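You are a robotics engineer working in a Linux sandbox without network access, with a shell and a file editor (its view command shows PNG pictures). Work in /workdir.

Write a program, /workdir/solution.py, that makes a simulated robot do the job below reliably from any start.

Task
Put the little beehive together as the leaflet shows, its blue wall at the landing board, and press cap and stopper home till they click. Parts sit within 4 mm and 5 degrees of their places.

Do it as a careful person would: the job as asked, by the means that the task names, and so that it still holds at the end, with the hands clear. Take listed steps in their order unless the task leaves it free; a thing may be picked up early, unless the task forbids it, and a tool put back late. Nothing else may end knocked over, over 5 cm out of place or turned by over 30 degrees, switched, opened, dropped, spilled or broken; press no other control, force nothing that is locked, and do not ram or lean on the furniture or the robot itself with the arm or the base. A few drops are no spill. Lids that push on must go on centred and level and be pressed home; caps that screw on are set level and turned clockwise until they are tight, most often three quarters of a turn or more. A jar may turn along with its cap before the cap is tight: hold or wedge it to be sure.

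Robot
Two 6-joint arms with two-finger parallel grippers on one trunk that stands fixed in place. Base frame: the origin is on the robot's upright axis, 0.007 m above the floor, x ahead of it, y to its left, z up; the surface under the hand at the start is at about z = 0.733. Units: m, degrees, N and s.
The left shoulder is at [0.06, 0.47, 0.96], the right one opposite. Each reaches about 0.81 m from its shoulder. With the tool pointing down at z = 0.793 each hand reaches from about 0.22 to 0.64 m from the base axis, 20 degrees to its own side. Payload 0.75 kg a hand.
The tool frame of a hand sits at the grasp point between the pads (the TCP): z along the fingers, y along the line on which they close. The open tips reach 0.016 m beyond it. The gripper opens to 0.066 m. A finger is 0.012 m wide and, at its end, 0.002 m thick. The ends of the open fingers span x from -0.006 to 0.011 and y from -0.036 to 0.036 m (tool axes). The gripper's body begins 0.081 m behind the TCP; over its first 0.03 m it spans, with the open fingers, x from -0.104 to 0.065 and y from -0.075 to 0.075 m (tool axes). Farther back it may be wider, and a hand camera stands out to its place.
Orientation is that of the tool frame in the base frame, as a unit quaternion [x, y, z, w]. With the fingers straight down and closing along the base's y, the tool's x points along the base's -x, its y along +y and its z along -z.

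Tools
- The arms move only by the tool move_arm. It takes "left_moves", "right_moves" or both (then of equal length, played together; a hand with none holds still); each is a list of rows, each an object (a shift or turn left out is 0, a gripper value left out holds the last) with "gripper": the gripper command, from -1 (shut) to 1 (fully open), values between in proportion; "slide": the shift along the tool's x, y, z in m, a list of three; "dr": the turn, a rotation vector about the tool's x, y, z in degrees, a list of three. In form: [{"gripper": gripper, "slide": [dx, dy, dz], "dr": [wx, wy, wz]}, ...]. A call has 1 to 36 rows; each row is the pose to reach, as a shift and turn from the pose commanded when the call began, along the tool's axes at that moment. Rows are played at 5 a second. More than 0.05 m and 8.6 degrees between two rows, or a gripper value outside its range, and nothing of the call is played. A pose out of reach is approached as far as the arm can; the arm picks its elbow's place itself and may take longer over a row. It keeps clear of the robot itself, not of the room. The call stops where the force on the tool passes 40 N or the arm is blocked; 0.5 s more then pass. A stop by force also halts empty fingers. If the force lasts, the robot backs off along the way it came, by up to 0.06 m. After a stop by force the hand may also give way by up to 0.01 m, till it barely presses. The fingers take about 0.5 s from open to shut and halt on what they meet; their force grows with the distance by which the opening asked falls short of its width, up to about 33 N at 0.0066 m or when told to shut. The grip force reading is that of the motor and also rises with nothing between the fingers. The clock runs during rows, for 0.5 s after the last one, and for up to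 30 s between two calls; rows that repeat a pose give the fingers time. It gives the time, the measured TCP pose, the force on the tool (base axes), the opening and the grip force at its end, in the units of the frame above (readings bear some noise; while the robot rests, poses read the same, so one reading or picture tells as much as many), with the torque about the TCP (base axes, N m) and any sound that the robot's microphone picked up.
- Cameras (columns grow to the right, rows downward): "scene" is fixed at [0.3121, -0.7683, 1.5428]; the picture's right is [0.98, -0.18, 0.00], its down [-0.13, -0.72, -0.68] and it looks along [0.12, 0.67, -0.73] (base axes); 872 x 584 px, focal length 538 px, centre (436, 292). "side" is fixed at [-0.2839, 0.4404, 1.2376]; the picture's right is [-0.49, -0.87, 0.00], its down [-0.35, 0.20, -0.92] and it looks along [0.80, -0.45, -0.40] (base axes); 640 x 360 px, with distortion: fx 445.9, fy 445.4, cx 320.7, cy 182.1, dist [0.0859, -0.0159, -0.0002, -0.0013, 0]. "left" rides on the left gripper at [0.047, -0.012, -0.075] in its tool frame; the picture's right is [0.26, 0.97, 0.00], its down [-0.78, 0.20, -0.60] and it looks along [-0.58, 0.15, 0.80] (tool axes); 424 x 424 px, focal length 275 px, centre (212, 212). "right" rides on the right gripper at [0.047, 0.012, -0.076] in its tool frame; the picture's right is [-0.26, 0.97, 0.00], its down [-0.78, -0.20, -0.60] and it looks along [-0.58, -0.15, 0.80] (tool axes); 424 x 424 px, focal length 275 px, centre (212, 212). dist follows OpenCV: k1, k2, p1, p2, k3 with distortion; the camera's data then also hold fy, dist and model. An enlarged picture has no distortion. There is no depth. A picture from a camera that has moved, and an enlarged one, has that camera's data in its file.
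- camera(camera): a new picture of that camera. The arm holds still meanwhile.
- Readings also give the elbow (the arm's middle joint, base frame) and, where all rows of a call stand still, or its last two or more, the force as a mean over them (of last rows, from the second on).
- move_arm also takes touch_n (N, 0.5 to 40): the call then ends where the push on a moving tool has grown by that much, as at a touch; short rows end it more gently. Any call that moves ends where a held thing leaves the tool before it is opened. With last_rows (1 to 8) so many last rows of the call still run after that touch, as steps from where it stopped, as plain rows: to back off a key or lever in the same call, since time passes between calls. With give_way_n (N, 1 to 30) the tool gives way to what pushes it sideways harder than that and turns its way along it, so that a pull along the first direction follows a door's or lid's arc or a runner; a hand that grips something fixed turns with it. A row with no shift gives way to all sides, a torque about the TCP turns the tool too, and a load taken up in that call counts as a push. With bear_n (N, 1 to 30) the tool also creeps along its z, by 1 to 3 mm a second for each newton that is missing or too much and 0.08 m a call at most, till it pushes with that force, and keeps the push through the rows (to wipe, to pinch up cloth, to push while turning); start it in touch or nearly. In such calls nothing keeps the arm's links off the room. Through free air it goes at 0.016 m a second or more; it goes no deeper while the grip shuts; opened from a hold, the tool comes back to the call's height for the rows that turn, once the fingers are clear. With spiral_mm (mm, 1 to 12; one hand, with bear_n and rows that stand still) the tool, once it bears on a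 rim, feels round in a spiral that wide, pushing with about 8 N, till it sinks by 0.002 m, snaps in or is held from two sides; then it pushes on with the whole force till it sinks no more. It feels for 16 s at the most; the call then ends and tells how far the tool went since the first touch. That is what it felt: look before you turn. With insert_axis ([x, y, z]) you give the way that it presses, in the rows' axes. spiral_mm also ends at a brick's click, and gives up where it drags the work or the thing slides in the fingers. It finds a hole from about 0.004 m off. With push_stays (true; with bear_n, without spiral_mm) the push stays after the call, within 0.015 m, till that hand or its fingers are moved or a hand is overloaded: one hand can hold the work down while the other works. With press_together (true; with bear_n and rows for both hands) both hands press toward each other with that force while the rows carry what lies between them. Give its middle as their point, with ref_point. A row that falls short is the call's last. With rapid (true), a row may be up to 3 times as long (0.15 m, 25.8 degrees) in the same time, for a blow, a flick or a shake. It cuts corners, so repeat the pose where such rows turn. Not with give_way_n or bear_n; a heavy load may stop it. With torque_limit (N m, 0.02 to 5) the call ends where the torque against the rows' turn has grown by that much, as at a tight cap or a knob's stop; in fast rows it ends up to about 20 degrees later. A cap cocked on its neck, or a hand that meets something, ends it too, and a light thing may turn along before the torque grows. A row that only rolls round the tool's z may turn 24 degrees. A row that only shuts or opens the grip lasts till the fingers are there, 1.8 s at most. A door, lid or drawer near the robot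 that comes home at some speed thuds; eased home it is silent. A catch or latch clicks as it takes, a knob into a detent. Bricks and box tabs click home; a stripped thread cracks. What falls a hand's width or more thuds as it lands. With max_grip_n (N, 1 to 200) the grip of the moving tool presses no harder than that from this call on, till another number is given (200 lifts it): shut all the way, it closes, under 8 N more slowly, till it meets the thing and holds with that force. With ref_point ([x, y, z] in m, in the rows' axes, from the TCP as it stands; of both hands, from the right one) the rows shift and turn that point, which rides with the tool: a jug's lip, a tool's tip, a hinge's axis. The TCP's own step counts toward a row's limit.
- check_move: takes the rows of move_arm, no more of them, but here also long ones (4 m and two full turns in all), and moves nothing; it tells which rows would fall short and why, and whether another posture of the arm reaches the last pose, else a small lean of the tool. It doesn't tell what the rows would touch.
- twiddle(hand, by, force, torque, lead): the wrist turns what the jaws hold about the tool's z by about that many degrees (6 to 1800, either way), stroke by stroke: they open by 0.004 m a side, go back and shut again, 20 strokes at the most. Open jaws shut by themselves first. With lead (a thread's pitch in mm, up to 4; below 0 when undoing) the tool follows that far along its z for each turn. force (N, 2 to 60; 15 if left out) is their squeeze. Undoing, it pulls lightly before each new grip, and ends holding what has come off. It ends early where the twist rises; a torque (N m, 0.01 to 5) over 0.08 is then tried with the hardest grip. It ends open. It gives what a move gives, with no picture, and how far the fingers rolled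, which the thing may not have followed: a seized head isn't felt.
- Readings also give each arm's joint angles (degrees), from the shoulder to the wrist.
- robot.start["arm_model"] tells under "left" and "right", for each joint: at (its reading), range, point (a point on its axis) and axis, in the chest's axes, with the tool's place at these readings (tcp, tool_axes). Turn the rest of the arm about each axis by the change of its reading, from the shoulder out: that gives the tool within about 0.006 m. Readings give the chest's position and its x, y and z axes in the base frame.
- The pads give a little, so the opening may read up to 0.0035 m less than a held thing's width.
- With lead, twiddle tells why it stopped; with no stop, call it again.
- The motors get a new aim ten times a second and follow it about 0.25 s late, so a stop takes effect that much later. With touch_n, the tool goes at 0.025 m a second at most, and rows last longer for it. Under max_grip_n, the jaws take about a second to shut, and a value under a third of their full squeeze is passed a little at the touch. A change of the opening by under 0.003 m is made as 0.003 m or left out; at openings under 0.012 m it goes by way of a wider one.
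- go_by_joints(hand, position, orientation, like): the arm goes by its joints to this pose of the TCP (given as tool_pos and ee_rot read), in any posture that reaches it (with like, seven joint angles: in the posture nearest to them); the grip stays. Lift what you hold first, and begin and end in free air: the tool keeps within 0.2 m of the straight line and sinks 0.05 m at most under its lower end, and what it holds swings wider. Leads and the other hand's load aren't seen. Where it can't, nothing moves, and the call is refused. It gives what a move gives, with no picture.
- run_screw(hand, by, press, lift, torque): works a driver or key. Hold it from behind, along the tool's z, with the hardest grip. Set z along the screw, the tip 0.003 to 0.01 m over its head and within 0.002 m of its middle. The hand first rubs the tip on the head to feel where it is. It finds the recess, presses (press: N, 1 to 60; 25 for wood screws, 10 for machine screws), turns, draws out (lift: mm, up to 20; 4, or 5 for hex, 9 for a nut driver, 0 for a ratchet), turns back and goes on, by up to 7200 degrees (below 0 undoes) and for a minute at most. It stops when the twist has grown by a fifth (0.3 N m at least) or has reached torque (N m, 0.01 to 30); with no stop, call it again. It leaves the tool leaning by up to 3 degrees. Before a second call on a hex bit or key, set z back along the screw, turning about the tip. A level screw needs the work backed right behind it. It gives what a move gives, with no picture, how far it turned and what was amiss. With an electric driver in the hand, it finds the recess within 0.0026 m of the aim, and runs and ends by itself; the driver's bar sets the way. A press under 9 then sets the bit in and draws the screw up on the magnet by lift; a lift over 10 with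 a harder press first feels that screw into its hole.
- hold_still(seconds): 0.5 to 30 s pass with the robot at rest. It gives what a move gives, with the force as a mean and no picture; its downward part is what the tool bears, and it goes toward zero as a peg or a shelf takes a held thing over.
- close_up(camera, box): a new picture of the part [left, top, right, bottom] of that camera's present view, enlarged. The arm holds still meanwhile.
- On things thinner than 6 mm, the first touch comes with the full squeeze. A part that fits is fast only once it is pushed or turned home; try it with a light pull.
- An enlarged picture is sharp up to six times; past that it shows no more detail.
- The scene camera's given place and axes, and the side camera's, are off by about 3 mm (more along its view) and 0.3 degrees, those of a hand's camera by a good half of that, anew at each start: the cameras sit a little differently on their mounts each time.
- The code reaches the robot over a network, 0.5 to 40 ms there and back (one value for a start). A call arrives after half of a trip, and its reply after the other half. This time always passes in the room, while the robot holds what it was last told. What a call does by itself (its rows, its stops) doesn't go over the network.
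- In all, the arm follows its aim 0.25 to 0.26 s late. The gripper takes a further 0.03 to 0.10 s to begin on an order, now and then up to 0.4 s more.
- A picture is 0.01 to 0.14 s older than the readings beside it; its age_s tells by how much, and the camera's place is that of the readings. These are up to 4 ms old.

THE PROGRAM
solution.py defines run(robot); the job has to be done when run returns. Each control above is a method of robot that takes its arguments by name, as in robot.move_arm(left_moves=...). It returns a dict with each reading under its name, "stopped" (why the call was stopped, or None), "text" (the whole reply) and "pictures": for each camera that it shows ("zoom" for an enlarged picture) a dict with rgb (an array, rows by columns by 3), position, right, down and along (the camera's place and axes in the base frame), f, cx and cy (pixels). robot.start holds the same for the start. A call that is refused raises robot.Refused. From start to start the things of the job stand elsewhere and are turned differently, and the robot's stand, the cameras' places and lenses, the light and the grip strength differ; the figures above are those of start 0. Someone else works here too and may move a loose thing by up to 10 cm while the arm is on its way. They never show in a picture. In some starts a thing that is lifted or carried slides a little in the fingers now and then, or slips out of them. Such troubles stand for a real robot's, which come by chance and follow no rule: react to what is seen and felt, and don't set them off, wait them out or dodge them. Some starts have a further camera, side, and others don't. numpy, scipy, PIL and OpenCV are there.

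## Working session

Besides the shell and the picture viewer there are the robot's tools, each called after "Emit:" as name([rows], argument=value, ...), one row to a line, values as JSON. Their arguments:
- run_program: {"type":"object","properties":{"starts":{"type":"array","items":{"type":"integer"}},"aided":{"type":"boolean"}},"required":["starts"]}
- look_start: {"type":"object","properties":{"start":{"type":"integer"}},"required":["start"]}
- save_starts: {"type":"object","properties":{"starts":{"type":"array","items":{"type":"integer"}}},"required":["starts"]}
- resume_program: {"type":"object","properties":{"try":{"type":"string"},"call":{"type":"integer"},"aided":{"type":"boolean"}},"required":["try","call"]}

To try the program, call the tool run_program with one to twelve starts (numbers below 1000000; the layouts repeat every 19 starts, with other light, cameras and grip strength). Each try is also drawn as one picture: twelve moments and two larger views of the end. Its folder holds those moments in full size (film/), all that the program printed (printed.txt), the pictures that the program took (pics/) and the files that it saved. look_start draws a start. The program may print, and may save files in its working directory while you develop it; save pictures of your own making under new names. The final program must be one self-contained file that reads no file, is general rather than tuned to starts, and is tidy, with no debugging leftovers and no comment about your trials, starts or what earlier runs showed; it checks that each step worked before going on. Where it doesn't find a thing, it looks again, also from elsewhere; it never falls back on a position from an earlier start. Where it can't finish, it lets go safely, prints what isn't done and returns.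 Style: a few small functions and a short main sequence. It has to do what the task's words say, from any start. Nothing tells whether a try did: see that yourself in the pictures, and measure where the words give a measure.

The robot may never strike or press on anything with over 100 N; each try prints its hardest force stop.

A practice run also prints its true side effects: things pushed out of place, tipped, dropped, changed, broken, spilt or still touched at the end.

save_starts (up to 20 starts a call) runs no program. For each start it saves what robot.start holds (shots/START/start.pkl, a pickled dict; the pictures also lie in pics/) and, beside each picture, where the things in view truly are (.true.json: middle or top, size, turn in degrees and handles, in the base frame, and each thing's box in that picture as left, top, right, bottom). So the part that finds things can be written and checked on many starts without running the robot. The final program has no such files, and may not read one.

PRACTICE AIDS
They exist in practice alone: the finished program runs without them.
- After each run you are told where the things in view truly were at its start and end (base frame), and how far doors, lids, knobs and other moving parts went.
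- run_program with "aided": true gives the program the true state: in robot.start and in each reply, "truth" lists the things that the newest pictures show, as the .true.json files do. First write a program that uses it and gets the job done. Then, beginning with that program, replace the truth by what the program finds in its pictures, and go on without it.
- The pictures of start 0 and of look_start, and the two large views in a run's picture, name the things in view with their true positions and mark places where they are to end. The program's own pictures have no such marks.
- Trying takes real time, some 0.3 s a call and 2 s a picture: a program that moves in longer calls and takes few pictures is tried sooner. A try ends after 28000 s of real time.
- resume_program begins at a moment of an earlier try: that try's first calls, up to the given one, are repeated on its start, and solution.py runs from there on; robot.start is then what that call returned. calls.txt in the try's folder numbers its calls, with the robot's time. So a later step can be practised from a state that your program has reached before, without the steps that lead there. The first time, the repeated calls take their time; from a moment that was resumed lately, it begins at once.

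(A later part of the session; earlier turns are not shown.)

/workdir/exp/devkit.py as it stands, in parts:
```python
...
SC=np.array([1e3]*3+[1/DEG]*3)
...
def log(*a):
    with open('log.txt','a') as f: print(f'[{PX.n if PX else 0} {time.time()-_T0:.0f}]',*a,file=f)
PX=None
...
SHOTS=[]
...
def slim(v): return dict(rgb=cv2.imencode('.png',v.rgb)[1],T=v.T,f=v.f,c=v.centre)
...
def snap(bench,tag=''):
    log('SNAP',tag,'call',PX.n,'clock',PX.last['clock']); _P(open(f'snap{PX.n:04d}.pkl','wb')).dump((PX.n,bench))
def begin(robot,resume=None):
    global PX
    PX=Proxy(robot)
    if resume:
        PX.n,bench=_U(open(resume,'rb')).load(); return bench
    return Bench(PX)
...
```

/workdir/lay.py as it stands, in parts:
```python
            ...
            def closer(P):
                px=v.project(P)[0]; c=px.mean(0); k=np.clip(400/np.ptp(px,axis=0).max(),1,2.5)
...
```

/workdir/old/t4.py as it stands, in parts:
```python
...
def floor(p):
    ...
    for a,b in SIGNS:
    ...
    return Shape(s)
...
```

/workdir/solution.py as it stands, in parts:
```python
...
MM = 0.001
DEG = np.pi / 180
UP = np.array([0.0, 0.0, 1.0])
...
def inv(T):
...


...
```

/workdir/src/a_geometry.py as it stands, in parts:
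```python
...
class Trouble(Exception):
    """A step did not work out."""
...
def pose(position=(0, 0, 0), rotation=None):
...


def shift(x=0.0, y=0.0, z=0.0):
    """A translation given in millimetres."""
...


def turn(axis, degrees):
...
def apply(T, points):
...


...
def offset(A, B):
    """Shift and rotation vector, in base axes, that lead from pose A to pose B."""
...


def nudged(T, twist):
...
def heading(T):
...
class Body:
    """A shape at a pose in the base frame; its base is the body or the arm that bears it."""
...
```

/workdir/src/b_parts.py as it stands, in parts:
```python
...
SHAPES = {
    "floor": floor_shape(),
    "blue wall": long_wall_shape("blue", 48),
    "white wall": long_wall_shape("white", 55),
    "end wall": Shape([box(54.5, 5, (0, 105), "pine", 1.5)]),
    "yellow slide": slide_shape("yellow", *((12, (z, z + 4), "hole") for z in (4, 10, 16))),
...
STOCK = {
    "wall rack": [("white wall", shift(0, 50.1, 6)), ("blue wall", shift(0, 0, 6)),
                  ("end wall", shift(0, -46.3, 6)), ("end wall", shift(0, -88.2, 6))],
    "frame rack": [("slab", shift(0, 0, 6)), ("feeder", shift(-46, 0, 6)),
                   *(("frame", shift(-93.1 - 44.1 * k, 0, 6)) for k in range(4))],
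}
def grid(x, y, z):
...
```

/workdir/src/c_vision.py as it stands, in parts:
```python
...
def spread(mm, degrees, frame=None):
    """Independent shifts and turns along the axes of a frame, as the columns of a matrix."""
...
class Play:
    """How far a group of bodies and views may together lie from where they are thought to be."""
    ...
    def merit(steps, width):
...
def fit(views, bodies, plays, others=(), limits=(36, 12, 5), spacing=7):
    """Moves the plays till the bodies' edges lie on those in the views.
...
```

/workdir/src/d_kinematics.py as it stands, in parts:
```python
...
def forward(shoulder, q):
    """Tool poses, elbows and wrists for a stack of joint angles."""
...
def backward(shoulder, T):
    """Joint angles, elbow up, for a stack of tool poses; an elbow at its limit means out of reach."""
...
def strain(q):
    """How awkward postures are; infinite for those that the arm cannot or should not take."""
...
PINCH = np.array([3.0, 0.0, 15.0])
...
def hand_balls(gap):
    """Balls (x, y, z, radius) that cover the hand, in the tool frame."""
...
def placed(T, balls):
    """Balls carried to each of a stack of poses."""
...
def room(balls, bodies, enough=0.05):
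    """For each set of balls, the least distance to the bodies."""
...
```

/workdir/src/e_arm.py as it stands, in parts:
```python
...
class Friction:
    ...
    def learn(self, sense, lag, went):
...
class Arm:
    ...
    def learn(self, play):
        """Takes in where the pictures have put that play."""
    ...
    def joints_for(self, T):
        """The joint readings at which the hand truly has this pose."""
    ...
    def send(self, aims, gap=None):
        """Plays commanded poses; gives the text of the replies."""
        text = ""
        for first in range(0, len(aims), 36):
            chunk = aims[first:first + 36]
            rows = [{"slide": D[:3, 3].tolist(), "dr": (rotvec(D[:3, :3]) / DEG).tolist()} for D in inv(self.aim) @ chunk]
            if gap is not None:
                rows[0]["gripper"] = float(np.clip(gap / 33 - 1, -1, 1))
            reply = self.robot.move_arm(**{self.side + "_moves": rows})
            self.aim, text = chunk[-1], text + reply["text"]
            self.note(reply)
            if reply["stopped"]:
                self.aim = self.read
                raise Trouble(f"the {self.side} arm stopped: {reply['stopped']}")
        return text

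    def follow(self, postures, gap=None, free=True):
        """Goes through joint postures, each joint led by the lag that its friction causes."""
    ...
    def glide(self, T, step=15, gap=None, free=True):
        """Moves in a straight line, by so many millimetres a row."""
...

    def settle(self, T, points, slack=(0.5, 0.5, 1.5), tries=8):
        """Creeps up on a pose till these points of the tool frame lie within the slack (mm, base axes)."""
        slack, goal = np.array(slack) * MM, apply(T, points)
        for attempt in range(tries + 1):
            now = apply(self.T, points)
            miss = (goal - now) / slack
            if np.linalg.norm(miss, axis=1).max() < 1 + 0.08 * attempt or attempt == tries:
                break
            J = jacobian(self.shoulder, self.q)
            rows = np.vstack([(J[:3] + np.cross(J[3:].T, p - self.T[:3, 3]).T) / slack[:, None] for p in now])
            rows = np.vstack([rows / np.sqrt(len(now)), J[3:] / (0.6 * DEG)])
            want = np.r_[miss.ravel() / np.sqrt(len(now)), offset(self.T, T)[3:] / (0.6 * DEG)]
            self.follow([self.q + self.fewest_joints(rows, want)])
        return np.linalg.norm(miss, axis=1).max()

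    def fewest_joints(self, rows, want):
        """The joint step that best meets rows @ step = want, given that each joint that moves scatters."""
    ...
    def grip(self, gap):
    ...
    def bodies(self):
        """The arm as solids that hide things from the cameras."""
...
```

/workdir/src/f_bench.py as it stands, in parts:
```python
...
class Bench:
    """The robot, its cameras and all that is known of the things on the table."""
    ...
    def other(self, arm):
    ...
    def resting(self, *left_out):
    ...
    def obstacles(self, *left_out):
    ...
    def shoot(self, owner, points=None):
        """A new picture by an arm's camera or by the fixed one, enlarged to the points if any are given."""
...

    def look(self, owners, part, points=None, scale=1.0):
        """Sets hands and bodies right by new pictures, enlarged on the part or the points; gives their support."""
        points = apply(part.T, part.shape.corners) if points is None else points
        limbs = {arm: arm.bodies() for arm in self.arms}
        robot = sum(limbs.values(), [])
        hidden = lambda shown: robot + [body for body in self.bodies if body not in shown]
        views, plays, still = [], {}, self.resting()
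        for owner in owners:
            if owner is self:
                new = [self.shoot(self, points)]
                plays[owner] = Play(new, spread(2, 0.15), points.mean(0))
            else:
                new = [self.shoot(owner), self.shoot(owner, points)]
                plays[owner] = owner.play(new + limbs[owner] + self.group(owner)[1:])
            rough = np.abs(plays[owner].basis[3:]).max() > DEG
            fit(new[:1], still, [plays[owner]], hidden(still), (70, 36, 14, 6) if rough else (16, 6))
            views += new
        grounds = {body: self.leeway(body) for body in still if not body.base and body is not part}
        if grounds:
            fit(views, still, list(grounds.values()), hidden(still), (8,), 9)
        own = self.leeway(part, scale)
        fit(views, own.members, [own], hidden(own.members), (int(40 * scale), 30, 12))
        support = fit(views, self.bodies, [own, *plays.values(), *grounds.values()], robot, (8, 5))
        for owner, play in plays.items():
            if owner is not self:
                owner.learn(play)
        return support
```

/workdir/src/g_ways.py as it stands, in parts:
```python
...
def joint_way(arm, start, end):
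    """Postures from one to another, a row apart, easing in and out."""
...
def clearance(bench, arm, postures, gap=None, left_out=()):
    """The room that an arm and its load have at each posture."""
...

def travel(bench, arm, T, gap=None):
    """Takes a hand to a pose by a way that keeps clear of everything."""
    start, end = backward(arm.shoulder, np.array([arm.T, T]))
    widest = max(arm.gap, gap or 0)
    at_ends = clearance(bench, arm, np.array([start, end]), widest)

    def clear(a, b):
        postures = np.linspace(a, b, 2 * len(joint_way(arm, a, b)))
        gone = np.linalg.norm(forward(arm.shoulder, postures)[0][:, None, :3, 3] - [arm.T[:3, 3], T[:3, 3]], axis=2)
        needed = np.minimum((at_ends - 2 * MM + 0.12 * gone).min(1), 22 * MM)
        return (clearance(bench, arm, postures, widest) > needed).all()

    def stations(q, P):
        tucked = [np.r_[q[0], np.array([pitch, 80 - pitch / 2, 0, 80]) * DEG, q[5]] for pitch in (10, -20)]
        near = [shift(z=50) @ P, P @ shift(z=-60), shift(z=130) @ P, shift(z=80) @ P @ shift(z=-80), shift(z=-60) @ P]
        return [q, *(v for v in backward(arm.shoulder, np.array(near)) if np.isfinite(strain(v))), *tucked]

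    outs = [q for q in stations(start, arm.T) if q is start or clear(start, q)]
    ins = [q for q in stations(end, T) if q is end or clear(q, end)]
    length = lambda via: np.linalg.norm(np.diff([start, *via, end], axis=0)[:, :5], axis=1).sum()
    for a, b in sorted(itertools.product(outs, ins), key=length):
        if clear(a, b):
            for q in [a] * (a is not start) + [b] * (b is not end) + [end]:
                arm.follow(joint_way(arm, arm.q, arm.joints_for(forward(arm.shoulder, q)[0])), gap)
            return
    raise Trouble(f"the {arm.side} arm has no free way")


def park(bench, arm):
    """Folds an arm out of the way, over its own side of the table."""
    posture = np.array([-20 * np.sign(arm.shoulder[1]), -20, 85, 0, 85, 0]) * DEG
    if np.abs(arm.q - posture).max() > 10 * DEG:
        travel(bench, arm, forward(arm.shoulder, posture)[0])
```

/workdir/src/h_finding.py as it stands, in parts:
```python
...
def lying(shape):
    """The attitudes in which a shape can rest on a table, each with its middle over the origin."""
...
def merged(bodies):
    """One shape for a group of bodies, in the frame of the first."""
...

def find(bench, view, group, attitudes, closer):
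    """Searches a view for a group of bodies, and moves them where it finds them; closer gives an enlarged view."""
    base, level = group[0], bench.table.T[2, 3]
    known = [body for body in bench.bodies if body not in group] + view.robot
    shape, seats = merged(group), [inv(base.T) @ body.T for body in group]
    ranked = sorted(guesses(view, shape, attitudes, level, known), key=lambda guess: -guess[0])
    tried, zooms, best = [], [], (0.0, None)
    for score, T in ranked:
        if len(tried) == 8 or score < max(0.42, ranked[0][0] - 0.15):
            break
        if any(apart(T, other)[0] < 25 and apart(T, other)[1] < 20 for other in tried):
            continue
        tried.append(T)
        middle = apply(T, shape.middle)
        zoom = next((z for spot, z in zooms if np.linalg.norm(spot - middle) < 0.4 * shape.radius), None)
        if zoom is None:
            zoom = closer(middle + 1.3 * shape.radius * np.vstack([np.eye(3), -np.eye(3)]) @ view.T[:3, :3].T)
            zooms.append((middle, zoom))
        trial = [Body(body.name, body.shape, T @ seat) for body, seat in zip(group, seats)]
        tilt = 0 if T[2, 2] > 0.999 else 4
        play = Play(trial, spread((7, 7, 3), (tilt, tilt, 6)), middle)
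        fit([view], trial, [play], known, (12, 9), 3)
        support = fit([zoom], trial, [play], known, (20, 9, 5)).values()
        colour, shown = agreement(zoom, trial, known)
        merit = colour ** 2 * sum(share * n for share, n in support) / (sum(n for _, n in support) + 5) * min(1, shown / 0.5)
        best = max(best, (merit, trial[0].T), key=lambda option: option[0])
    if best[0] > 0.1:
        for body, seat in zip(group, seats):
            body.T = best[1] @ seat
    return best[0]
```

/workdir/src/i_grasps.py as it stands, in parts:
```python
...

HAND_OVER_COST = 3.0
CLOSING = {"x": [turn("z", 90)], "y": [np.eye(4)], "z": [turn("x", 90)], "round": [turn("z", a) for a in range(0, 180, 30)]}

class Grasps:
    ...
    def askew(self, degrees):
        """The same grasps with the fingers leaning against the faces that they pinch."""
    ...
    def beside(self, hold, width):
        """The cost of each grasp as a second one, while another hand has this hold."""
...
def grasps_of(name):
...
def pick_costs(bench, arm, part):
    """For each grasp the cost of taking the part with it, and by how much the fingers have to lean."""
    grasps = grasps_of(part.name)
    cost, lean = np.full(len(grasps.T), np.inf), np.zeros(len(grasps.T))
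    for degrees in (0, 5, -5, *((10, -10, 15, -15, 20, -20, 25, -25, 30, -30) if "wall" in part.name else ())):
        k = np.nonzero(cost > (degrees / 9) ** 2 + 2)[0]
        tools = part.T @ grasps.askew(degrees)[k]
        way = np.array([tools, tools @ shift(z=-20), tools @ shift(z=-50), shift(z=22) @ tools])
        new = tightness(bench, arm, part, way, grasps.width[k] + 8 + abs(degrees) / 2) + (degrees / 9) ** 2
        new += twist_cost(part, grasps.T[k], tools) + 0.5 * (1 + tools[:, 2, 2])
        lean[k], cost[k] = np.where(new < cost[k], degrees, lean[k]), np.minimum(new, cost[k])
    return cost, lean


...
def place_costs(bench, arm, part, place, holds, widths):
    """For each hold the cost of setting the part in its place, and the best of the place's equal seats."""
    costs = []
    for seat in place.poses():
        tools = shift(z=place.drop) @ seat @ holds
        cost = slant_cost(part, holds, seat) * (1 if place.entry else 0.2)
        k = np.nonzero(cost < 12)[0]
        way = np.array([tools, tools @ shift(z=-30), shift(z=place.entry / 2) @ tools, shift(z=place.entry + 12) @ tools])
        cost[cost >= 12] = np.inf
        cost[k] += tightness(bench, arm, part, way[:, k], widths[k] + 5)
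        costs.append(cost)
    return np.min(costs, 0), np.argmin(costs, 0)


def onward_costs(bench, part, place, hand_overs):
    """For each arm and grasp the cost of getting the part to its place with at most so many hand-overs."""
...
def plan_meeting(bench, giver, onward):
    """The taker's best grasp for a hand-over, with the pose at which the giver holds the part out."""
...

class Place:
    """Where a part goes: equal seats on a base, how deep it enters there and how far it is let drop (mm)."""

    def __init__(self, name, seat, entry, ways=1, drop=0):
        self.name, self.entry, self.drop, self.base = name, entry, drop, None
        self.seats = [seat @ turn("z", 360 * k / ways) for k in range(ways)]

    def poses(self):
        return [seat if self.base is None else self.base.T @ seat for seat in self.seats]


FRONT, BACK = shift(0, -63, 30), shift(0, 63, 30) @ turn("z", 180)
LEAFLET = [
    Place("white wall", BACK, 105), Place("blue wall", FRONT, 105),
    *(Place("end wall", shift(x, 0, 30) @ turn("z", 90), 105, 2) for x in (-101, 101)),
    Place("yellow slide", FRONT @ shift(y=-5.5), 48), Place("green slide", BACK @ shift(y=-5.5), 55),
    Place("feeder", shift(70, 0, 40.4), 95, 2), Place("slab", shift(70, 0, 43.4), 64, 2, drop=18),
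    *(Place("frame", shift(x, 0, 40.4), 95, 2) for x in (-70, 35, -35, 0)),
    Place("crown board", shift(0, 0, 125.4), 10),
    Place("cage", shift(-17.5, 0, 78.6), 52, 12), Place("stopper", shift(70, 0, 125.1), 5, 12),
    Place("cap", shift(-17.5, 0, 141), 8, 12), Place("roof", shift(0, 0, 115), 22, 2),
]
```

```bash
cd /workdir && python3 - <<'EOF'
import re
s=open('src/g_ways.py').read()
a=s.index('def travel'); b=s.index('def park')
s=s[:a]+'''def detours():
    """Ways to leave a tool pose: up or back at first, then at random."""
    for up, back in ((0, 0), (50, 0), (0, 60), (120, 0), (80, 80), (-60, 0)):
        yield 0, lambda T: shift(z=up) @ T @ shift(z=-back)
    random = np.random.default_rng(0)
    for _ in range(250):
        twist = spread(45, 14) @ random.normal(size=6) * random.uniform(0.2, 1.5)
        yield random.random(), lambda T: shift(z=25) @ nudged(T, twist) @ shift(z=-15)


def free_way(arm, start, end, clear):
    """Postures that link two others by clear stretches, grown from both ends."""
    outs, ins = [[start]], [[end]]
    for share, leave in detours():
        for ways, opposite in ((outs, ins), (ins, outs)):
            way = ways[int(share * len(ways))]
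            q = backward(arm.shoulder, leave(forward(arm.shoulder, way[-1])[0]))
            if not np.allclose(q, way[-1]):
                if not (np.isfinite(strain(q)) and clear(way[-1], q)):
                    continue
                ways.append(way := [*way, q])
            for rest in sorted(opposite, key=lambda other: np.abs(other[-1] - q).sum())[:4]:
                if clear(q, rest[-1]):
                    whole = way + rest[::-1] if ways is outs else rest + way[::-1]
                    for k in range(len(whole) - 2, 0, -1):
                        if clear(whole[k - 1], whole[k + 1]):
                            del whole[k]
                    return whole[1:]
    raise Trouble(f"the {arm.side} arm has no free way")


def travel(bench, arm, T, gap=None):
    """Takes a hand to a pose by a way that keeps clear of everything."""
    start, end = backward(arm.shoulder, np.array([arm.T, T]))
    at_ends = np.r_[clearance(bench, arm, start[None]), clearance(bench, arm, end[None])]

    def clear(a, b):
        postures = np.linspace(a, b, 2 * len(joint_way(arm, a, b)))
        gone = np.linalg.norm(forward(arm.shoulder, postures)[0][:, None, :3, 3] - [arm.T[:3, 3], T[:3, 3]], axis=2)
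        return (clearance(bench, arm, postures) > np.minimum((at_ends - 3 * MM + 0.06 * gone).min(1), 22 * MM)).all()

    stations = [arm.q, *(arm.joints_for(forward(arm.shoulder, q)[0]) for q in free_way(arm, start, end, clear))]
    arm.follow(np.vstack([joint_way(arm, a, b) for a, b in zip(stations, stations[1:])]), gap)


'''+s[b:]
open('src/g_ways.py','w').write(s)

s=open('src/e_arm.py').read()
s=s.replace('''            if gap is not None:
                rows[0]["gripper"] = float(np.clip(gap / 33 - 1, -1, 1))''','''            if gap is not None and first + 36 >= len(aims):
                rows[-3:][0]["gripper"] = float(np.clip(gap / 33 - 1, -1, 1))''')
s=s.replace('"""Plays commanded poses; gives the text of the replies."""','"""Plays commanded poses and sets the finger gap near their end; gives the text of the replies."""')
open('src/e_arm.py','w').write(s)

s=open('src/f_bench.py').read()
s=s.replace('''    def look(self, owners, part''','''    def glance(self, owner):
        """A wide view, its camera set right by the known things in it."""
        view, robot = self.shoot(owner), [limb for arm in self.arms for limb in arm.bodies()]
        if owner is not self:
            play = owner.play([view, *self.group(owner)[1:]])
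            fit([view], self.resting(), [play], robot, (70, 36, 14, 6))
            owner.learn(play)
        return view

    def look(self, owners, part''')
open('src/f_bench.py','w').write(s)

s=open('src/h_finding.py').read()
s=s.replace("known = [body for body in bench.bodies if body not in group] + view.robot","known = bench.bodies + [limb for arm in bench.arms for limb in arm.bodies()]")
s=s.replace('''def find(bench, view, group, attitudes, closer):
    """Searches a view for a group of bodies, and moves them where it finds them; closer gives an enlarged view."""''','''def find(bench, owner, view, group, attitudes):
    """Searches a camera's view for a group of bodies and moves them where they fit best; gives the merit."""''')
s=s.replace("zoom = closer(middle","zoom = bench.shoot(owner, middle")
s=s.replace("    if best[0] > 0.1:\n","    if best[0] > 0:\n")
s+='''

def attitudes_of(name):
    """How a thing may stand, lie or lean when it is laid out."""
    shape = SHAPES[name]
    upright = pose(-shape.middle * [1, 1, 0])
    if "slide" not in name:
        return [upright]
    return [*lying(shape)[:2], shift(z=19) @ turn("x", 53) @ pose(-shape.middle), shift(z=6) @ upright]


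def level_table(bench):
    """Puts all that is known on one level table, and sets the fixed camera's lean by it."""
    grounds = [body for body in bench.bodies if not body.base]
    level = np.median([body.T[2, 3] for body in grounds])
    for ground in grounds:
        ray = ground.middle - bench.lens.T[:3, 3]
        along = pose(ray * (level - ground.T[2, 3]) / ray[2])
        for body in bench.group(ground):
            body.T = along @ body.T
    views = [bench.shoot(bench, apply(ground.T, merged(bench.group(ground)).corners)) for ground in grounds]
    plays = [Play(bench.group(ground), spread((3, 3, 0), (0, 0, 0.5))) for ground in grounds]
    plays += [Play(bench.bodies, spread((0, 0, 3), 0)), Play([bench.lens, *views], spread(0, (0.25, 0.25, 0)))]
    fit(views, bench.bodies, plays, [limb for arm in bench.arms for limb in arm.bodies()], (8, 8, 5))
    bench.table.T = pose(grounds[0].T[:3, 3] * UP)


def outlooks(bench):
    """The cameras in turn, those on the hands from several places high over the table."""
    for arm in bench.arms:
        park(bench, arm)
    yield bench
    for arm in bench.arms[::-1]:
        inward = -np.sign(arm.shoulder[1])
        for waist, pitch, elbow, bend, roll in ((30, -5, 90, 95, 0), (50, 15, 65, 115, 35), (10, 22, 55, 105, -80)):
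            travel(bench, arm, forward(arm.shoulder, np.array([inward * waist, pitch, elbow, 0, bend, inward * roll]) * DEG)[0])
            yield arm
        park(bench, arm)


def survey(bench):
    """Finds everything on the table."""
    wanted = []
    for name in ("floor", "roof", "crown board", "wall rack", "frame rack", "feeder", "holder",
                 "yellow slide", "green slide", "cage", "stopper", "cap"):
        ground = Body(name, SHAPES[name], np.eye(4))
        wanted.append([ground, *(Body(kind, SHAPES[kind], seat, ground) for kind, seat in STOCK.get(name, ()))])
    for owner in outlooks(bench):
        view = bench.glance(owner)
        for group in list(wanted):
            if group[0].name == "feeder" and owner is bench:
                level_table(bench)
                view = bench.glance(owner)
            if find(bench, owner, view, group, attitudes_of(group[0].name)) > 0.14:
                bench.bodies += group
                wanted.remove(group)
    if wanted:
        raise Trouble("not found: " + ", ".join(group[0].name for group in wanted))
'''
open('src/h_finding.py','w').write(s)

s=open('src/b_parts.py').read()
s=s.replace('''    "frame rack": [("slab", shift(0, 0, 6)), ("feeder", shift(-46, 0, 6)),
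                   *(("frame", shift(-93.1 - 44.1 * k, 0, 6)) for k in range(4))],''','''    "frame rack": [("slab", shift(0, 0, 6)), *(("frame", shift(-93.1 - 44.1 * k, 0, 6)) for k in range(4))],''')
open('src/b_parts.py','w').write(s)
EOF
cat >> exp/devkit.py <<'EOF'
_find=find
def find(bench,owner,view,group,att):
    t=time.process_time(); m=_find(bench,owner,view,group,att); b=group[0]
    log('find',b.name,owner.side,'%.2f'%m,b.middle*1e3,'%.0f'%heading(b.T),'tilt %.0f'%(np.arccos(np.clip(b.T[2,2],-1,1))/DEG),'cpu %.1f'%(time.process_time()-t)); return m
_glance=Bench.glance
def dump(s,P=None,part=0):
    rb=[b for arm in s.arms for b in arm.bodies()]
    pickle.dump(dict(views=[slim(v) for v in SHOTS],bodies=[(b.name,b.T,(P or {}).get(b,b.T)) for b in s.bodies],part=part,robot=[(b.name,b.T) for b in rb],truth=PX.last.get('truth')),open(f'look{PX.n:04d}.pkl','wb'))
def glance_(s,o):
    SHOTS.clear(); b4=getattr(o,'T',None); v=_glance(s,o)
    log('glance',o.side,'' if b4 is None else offset(b4,o.T)*SC); dump(s); return v
Bench.glance=glance_
EOF
cat > exp/sv.py <<'EOF'
def run(robot):
    bench=begin(robot)
    try: survey(bench)
    except Trouble as e: log('TROUBLE',e)
    bench.glance(bench); snap(bench,'survey')
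EOF
python3 build.py exp/devkit.py exp/sv.py && python3 mock.py 2 1
```

```text
[3 0] glance scene 
[4 1] find floor scene 0.36 [ 544.7 -326.3  808.6] 78 tilt 0 cpu 0.4
[5 1] find roof scene 0.46 [ 524.3 -674.4  774.7] 77 tilt 0 cpu 0.3
[6 1] find crown board scene 0.41 [ 334.2 -582.4  753.6] -98 tilt 0 cpu 0.2
[7 1] find wall rack scene 0.30 [611.7 -27.1 748.6] -88 tilt 0 cpu 0.4
[10 2] find frame rack scene 0.13 [395.9  72.9 750.7] -95 tilt 0 cpu 0.6
[15 2] glance scene 
[17 3] find feeder scene 0.25 [ 243.9 -325.5  780.8] -168 tilt 0 cpu 0.3
[20 3] find holder scene 0.38 [ 328.7 -238.9  752.7] 79 tilt 0 cpu 0.3
[22 4] find yellow slide scene 0.18 [ 463.8 -143.2  785. ] -68 tilt 0 cpu 0.6
[25 4] find green slide scene 0.42 [ 412.8 -266.7  743.2] -98 tilt 77 cpu 0.6
[26 4] find cage scene 0.00 [ 0.  0. 35.] 0 tilt 0 cpu 0.2
[28 5] find stopper scene 0.00 [0.  0.  8.7] 0 tilt 0 cpu 0.2
[29 5] find cap scene 0.00 [0. 0. 7.] 0 tilt 0 cpu 0.3
[31 5] glance right [-12.2  12.6   3.4   2.1   1.3   1.4]
[32 6] find frame rack right 0.02 [ 429.1 -194.2  747.3] 16 tilt 0 cpu 0.8
[33 6] find cage right 0.05 [260.9 -24.3 774.5] 30 tilt 0 cpu 0.2
[34 6] find stopper right 0.00 [0.  0.  8.7] 0 tilt 0 cpu 0.2
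[35 6] find cap right 0.00 [0. 0. 7.] 0 tilt 0 cpu 0.3
[37 6] glance right [ 0.2 -1.2  1.2 -0.2 -0.  -0.2]
[40 7] find frame rack right 0.02 [ 204.5 -481.   749.8] -83 tilt 0 cpu 0.7
[41 7] find cage right 0.09 [ 441.  -210.2  774.2] 60 tilt 0 cpu 0.3
[41 7] find stopper right 0.00 [0.  0.  8.7] 0 tilt 0 cpu 0.2
[42 8] find cap right 0.00 [0. 0. 7.] 0 tilt 0 cpu 0.4
[44 8] glance right [-0.2  0.8 -0.1  0.1  0.1 -0.3]
[47 8] find frame rack right 0.02 [ 673.5 -494.   747.9] -8 tilt 0 cpu 0.7
[48 9] find cage right 0.11 [ 526.5 -179.6  774.5] -150 tilt 0 cpu 0.3
[48 9] find stopper right 0.00 [0.  0.  8.7] 0 tilt 0 cpu 0.2
[49 9] find cap right 0.00 [0. 0. 7.] 0 tilt 0 cpu 0.3
[52 9] glance left [-0.2  6.  -8.4  1.7  1.3  0.5]
[55 10] find frame rack left 0.08 [479.9 337.8 751.9] -126 tilt 0 cpu 0.7
[56 10] find cage left 0.11 [504.  339.4 774. ] 150 tilt 0 cpu 0.2
[58 10] find stopper left 0.00 [0.  0.  8.7] 0 tilt 0 cpu 0.3
[58 10] find cap left 0.00 [0. 0. 7.] 0 tilt 0 cpu 0.2
[60 10] glance left [-0.3  3.5  4.9  0.7  0.5  0.2]
[63 11] find frame rack left 0.05 [447.6 385.8 746.6] 64 tilt 0 cpu 0.7
[64 11] find cage left 0.11 [422.2 311.7 774. ] -0 tilt 0 cpu 0.2
[66 11] find stopper left 0.00 [0.  0.  8.7] 0 tilt 0 cpu 0.3
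[66 12] find cap left 0.00 [0. 0. 7.] 0 tilt 0 cpu 0.2
[68 12] glance left [ 0.2  1.4 -0.   0.  -0.1 -0.5]
[73 13] find frame rack left 0.06 [680.7 266.6 750.5] -5 tilt 0 cpu 0.8
[74 13] find cage left 0.14 [602.8 246.4 773.3] 60 tilt 0 cpu 0.2
[76 13] find stopper left 0.00 [0.  0.  8.7] 0 tilt 0 cpu 0.3
[76 13] find cap left 0.00 [0. 0. 7.] 0 tilt 0 cpu 0.2
[77 13] TROUBLE not found: frame rack, stopper, cap
[78 13] glance scene 
[78 13] SNAP survey call 78 clock 28.799999999999994
```

```bash
cd /workdir && python3 - <<'EOF'
s=open('src/i_grasps.py').read()
a=s.index('class Place:')
s=s[:a]+'''class Place:
    """Where a part goes: one of several equal seats on the floor.

    Heights over the seat (mm): at entry the part reaches the hive, at mouth the fit gets close, at drop it is let go.
    """

    def __init__(self, name, seat, entry, mouth, drop=0, ways=1):
        self.name, self.entry, self.mouth, self.drop, self.base = name, entry, mouth, drop, None
        self.seats = [seat @ turn("z", 360 * k / ways) for k in range(ways)]
        corners = SHAPES[name].corners
        self.feet = corners[np.abs(corners[:, 2] / MM - (entry - mouth)) < 1]

    def poses(self):
        return [seat if self.base is None else self.base.T @ seat for seat in self.seats]


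FRONT, BACK = shift(0, -63, 30), shift(0, 63, 30) @ turn("z", 180)
LEAFLET = [
    Place("white wall", BACK, 105, 105), Place("blue wall", FRONT, 105, 105),
    *(Place("end wall", shift(x, 0, 30) @ turn("z", 90), 105, 105, ways=2) for x in (-101, 101)),
    Place("yellow slide", FRONT @ shift(y=-5.5), 48, 48, drop=25),
    Place("green slide", BACK @ shift(y=-5.5), 55, 55, drop=32),
    Place("feeder", shift(70, 0, 40.4), 95, 18.6, ways=2),
    Place("slab", shift(70, 0, 43.4), 82, 82, drop=18, ways=2),
    *(Place("frame", shift(x, 0, 40.4), 95, 18.6, ways=2) for x in (-70, 35, -35, 0)),
    Place("crown board", shift(0, 0, 125.4), 10, 10),
    Place("cage", shift(-17.5, 0, 78.6), 52, 52, ways=12),
    Place("stopper", shift(70, 0, 125.1), 5, 5, ways=12),
    Place("cap", shift(-17.5, 0, 141), 8, 8, ways=12),
    Place("roof", shift(0, 0, 115), 20, 20, ways=2),
]
'''
s=s.replace('''        way = np.array([tools, tools @ shift(z=-30), shift(z=place.entry / 2) @ tools, shift(z=place.entry + 12) @ tools])
''','''        rise = place.entry - place.drop
        way = np.array([tools, tools @ shift(z=-30), shift(z=rise / 2) @ tools, shift(z=rise + HOVER) @ tools])
''').replace('shift(z=22) @ tools','shift(z=LIFT) @ tools').replace('HAND_OVER_COST = 3.0\n','LIFT, HOVER = 24, 12\nHAND_OVER_COST = 3.0\n')
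open('src/i_grasps.py','w').write(s)
EOF
cat > src/j_handling.py <<'EOF'
# ---------------------------------------------------------------- taking and passing on

def opening(bench, part, tool, width):
    """The finger gap that leaves the most room both inside and outside the fingers."""
    gaps = np.minimum(width + np.arange(5, 28, 2), 66)
    outside = room(placed(tool, np.array([hand_balls(gap) for gap in gaps])), bench.obstacles(part)) / MM
    return gaps[np.argmax(np.minimum(outside + 1, (gaps - width) / 2) + gaps / 50)]


def around(points, reach):
    """The corners of a box that holds the points with so many millimetres to spare."""
    points = np.atleast_2d(points)
    return np.array(grid(*zip(points.min(0) - reach * MM, points.max(0) + reach * MM)))


def confirm(bench, owners, part, points=None, scale=1.0):
    """Looks at a part, and complains if it does not show where it should be."""
    share, count = bench.look(owners, part, points, scale)[part]
    if share < 0.2 or count < 10:
        raise Trouble(f"the {part.name} is not where it was")


def pinch(bench, arm, part, grasp, width):
    """Brings the open fingers round a part, looking on the way, and shuts them."""
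    gap = opening(bench, part, part.T @ grasp, width)
    travel(bench, arm, part.T @ grasp @ shift(z=-50), gap)
    confirm(bench, [arm, part.base if part.base in bench.arms else bench], part, scale=3)
    arm.glide(part.T @ grasp @ shift(z=-22))
    confirm(bench, [arm], part, around(apply(part.T @ grasp, PINCH * MM), 30))
    arm.settle(part.T @ grasp @ shift(z=-20), [PINCH * MM], (gap - width) / 4 + 0.5, 3)
    arm.glide(part.T @ grasp, 8, free=False)
    if arm.settle(part.T @ grasp, [PINCH * MM], 1.5, 2, free=False) > 4:
        raise Trouble(f"the fingers do not get round the {part.name}")
    arm.grip(0)
    if not max(width - 4, 0.8) < arm.gap < width + 3:
        arm.grip(gap)
        raise Trouble(f"the fingers missed the {part.name}")


def seize(arm, part, at):
    """Notes that the part is now in the hand, with the pinched place squarely between the fingers."""
    A = inv(arm.T) @ part.T @ at
    swing = Rotation.align_vectors([(0, np.sign(A[1, 1]), 0)], [A[:3, 1]])[0].as_rotvec()
    arm.held, arm.hold, part.base = part, nudged(A, np.r_[0, -A[1, 3], 0, swing]) @ inv(at), arm


def let_go(bench, arm):
    """Opens the fingers as far as there is room, and draws them back."""
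    part, arm.held = arm.held, None
    arm.grip(opening(bench, part, arm.T, arm.gap + 1))
    arm.glide(arm.T @ shift(z=-32), 10)


def take(bench, arm, part, k, lean):
    """Picks a part up with one of its grasps."""
    grasps = grasps_of(part.name)
    pinch(bench, arm, part, grasps.askew(lean)[k], grasps.width[k])
    seize(arm, part, grasps.at[k])
    arm.glide(shift(z=LIFT) @ arm.T, 6, free=False)
    confirm(bench, [arm, bench], part, scale=2)


def hand_over(bench, giver, onward):
    """Passes a part to the other hand, which takes it by the grasp that is best for what follows."""
    part, taker = giver.held, bench.other(giver)
    grasps = grasps_of(part.name)
    k, meeting = plan_meeting(bench, giver, onward)
    park(bench, taker)
    travel(bench, giver, meeting)
    pinch(bench, taker, part, grasps.T[k], grasps.width[k])
    seize(taker, part, grasps.at[k])
    let_go(bench, giver)
    park(bench, giver)
    return taker


def fetch(bench, part, place):
    """Gets a part into a hand that can set it in its place."""
    if part.base not in bench.arms:
        onward = onward_costs(bench, part, place, 2)
        picks = {arm: pick_costs(bench, arm, part) for arm in bench.arms}
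        arm = min(bench.arms, key=lambda arm: (picks[arm][0] + onward[arm]).min())
        costs = picks[arm][0] + onward[arm]
        if not np.isfinite(costs.min()):
            raise Trouble(f"the {part.name} is out of reach")
        park(bench, bench.other(arm))
        take(bench, arm, part, costs.argmin(), picks[arm][1][costs.argmin()])
    for later in (1, 0, 0):
        arm = part.base
        onward = onward_costs(bench, part, place, later)[bench.other(arm)]
        direct = place_costs(bench, arm, part, place, inv(arm.hold)[None], np.array([arm.gap]))[0][0]
        if direct <= HAND_OVER_COST + 1 + (grasps_of(part.name).beside(inv(arm.hold), arm.gap) + onward).min():
            break
        hand_over(bench, arm, onward)
    return part.base


# ---------------------------------------------------------------- setting parts in

def set_in(bench, arm, place):
    """Lowers the held part into its place and lets it go."""
    part = arm.held
    costs, choice = place_costs(bench, arm, part, place, inv(arm.hold)[None], np.array([arm.gap]))
    seat = lambda: place.poses()[choice[0]]
    goal = lambda height: shift(z=height) @ seat() @ inv(arm.hold)
    heights = lambda: (apply(part.T, place.feet) - apply(seat(), place.feet))[:, 2] / MM
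    mouth = lambda: around(apply(shift(z=place.mouth) @ seat(), place.feet), 22)
    travel(bench, arm, goal(place.entry + HOVER))
    confirm(bench, [arm, bench], part, scale=3)
    if place.entry > place.mouth:
        arm.settle(goal(place.entry + 6), apply(arm.hold, [(0, 0, 0)]), (1.5, 1.5, 5), 3)
    for attempt in range(5):
        arm.glide(goal(place.mouth + 5), 10)
        confirm(bench, [arm, bench], part, mouth())
        arm.settle(goal(place.mouth + 3), apply(arm.hold, place.feet), (0.7, 0.7, 2))
        arm.glide(goal(place.mouth - 7), 3, free=False)
        confirm(bench, [arm, bench], part, mouth())
        log('   mouth', offset(seat(), part.T) * SC, heights().max() - place.mouth)
        if heights().max() < place.mouth - 3:
            break
    else:
        raise Trouble(f"the {part.name} does not go in")
    arm.glide(goal(place.drop - 2), 8, free=False)
    log('   down', offset(seat(), part.T) * SC)
    part.base = place.base
    let_go(bench, arm)
    part.T = seat()
    confirm(bench, [arm, bench], part, scale=3)
    log('   SEATED', part.name, (inv(seat()) @ part.T)[:3, 3] * 1e3, offset(seat(), part.T)[3:] / DEG)
EOF
python3 - <<'EOF'
s=open('/workdir/src/e_arm.py').read()
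s=s.replace('''    def settle(self, T, points, slack=(0.5, 0.5, 1.5), tries=8):''','''    def settle(self, T, points, slack, tries=6, free=True):''').replace("slack, goal = np.array(slack) * MM, apply(T, points)","slack, goal = np.broadcast_to(slack, 3) * MM, apply(T, points)").replace("self.follow([self.q + self.fewest_joints(rows, want)])","self.follow([self.q + self.fewest_joints(rows, want)], free=free)")
open('/workdir/src/e_arm.py','w').write(s)
EOF
grep -n "hold" src/i_grasps.py src/e_arm.py | head -40
```

```text
src/i_grasps.py:24:    def beside(self, hold, width):
src/i_grasps.py:25:        """The cost of each grasp as a second one, while another hand has this hold."""
src/i_grasps.py:29:        gap = room_between(placed(hold, hand_balls(width + 12)[coarse]).astype(np.float32), self.balls) / MM
src/i_grasps.py:30:        facing = np.maximum(-self.T[:, :3, 2] @ hold[:3, 2], 0)
src/i_grasps.py:43:def twist_cost(part, holds, tools):
src/i_grasps.py:45:    lever = (np.linalg.inv(holds) @ np.r_[part.shape.middle, 1])[..., :3] - PINCH * MM
src/i_grasps.py:78:def slant_cost(part, holds, seat):
src/i_grasps.py:79:    """How ill these holds suit pushing the part straight down into its seat."""
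src/i_grasps.py:80:    tools = seat @ holds
src/i_grasps.py:82:    return 6 * (1 + tools[:, 2, 2]) + (aside ** 2).sum(1) / (25 * MM) ** 2 + twist_cost(part, holds, tools)
src/i_grasps.py:85:def place_costs(bench, arm, part, place, holds, widths):
src/i_grasps.py:86:    """For each hold the cost of setting the part in its place, and the best of the place's equal seats."""
src/i_grasps.py:89:        tools = shift(z=place.drop) @ seat @ holds
src/i_grasps.py:90:        cost = slant_cost(part, holds, seat) * (1 if place.entry else 0.2)
src/i_grasps.py:120:    """The taker's best grasp for a hand-over, with the pose at which the giver holds the part out."""
src/i_grasps.py:123:    giving = strain(backward(giver.shoulder, meeting_poses())) + twist_cost(part, giver.hold, meeting_poses())
src/i_grasps.py:125:    costs = grasps.beside(giver.hold, giver.gap) + onward
src/i_grasps.py:129:        takes = tools @ inv(giver.hold) @ grasps.T[k]
src/e_arm.py:42:        self.held, self.hold = None, None
src/e_arm.py:56:            self.held.T = self.T @ self.hold
src/e_arm.py:80:            self.hold = inv(self.T) @ self.held.T
src/e_arm.py:170:            hand = np.vstack([hand, placed(self.hold, self.held.shape.balls)])
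```

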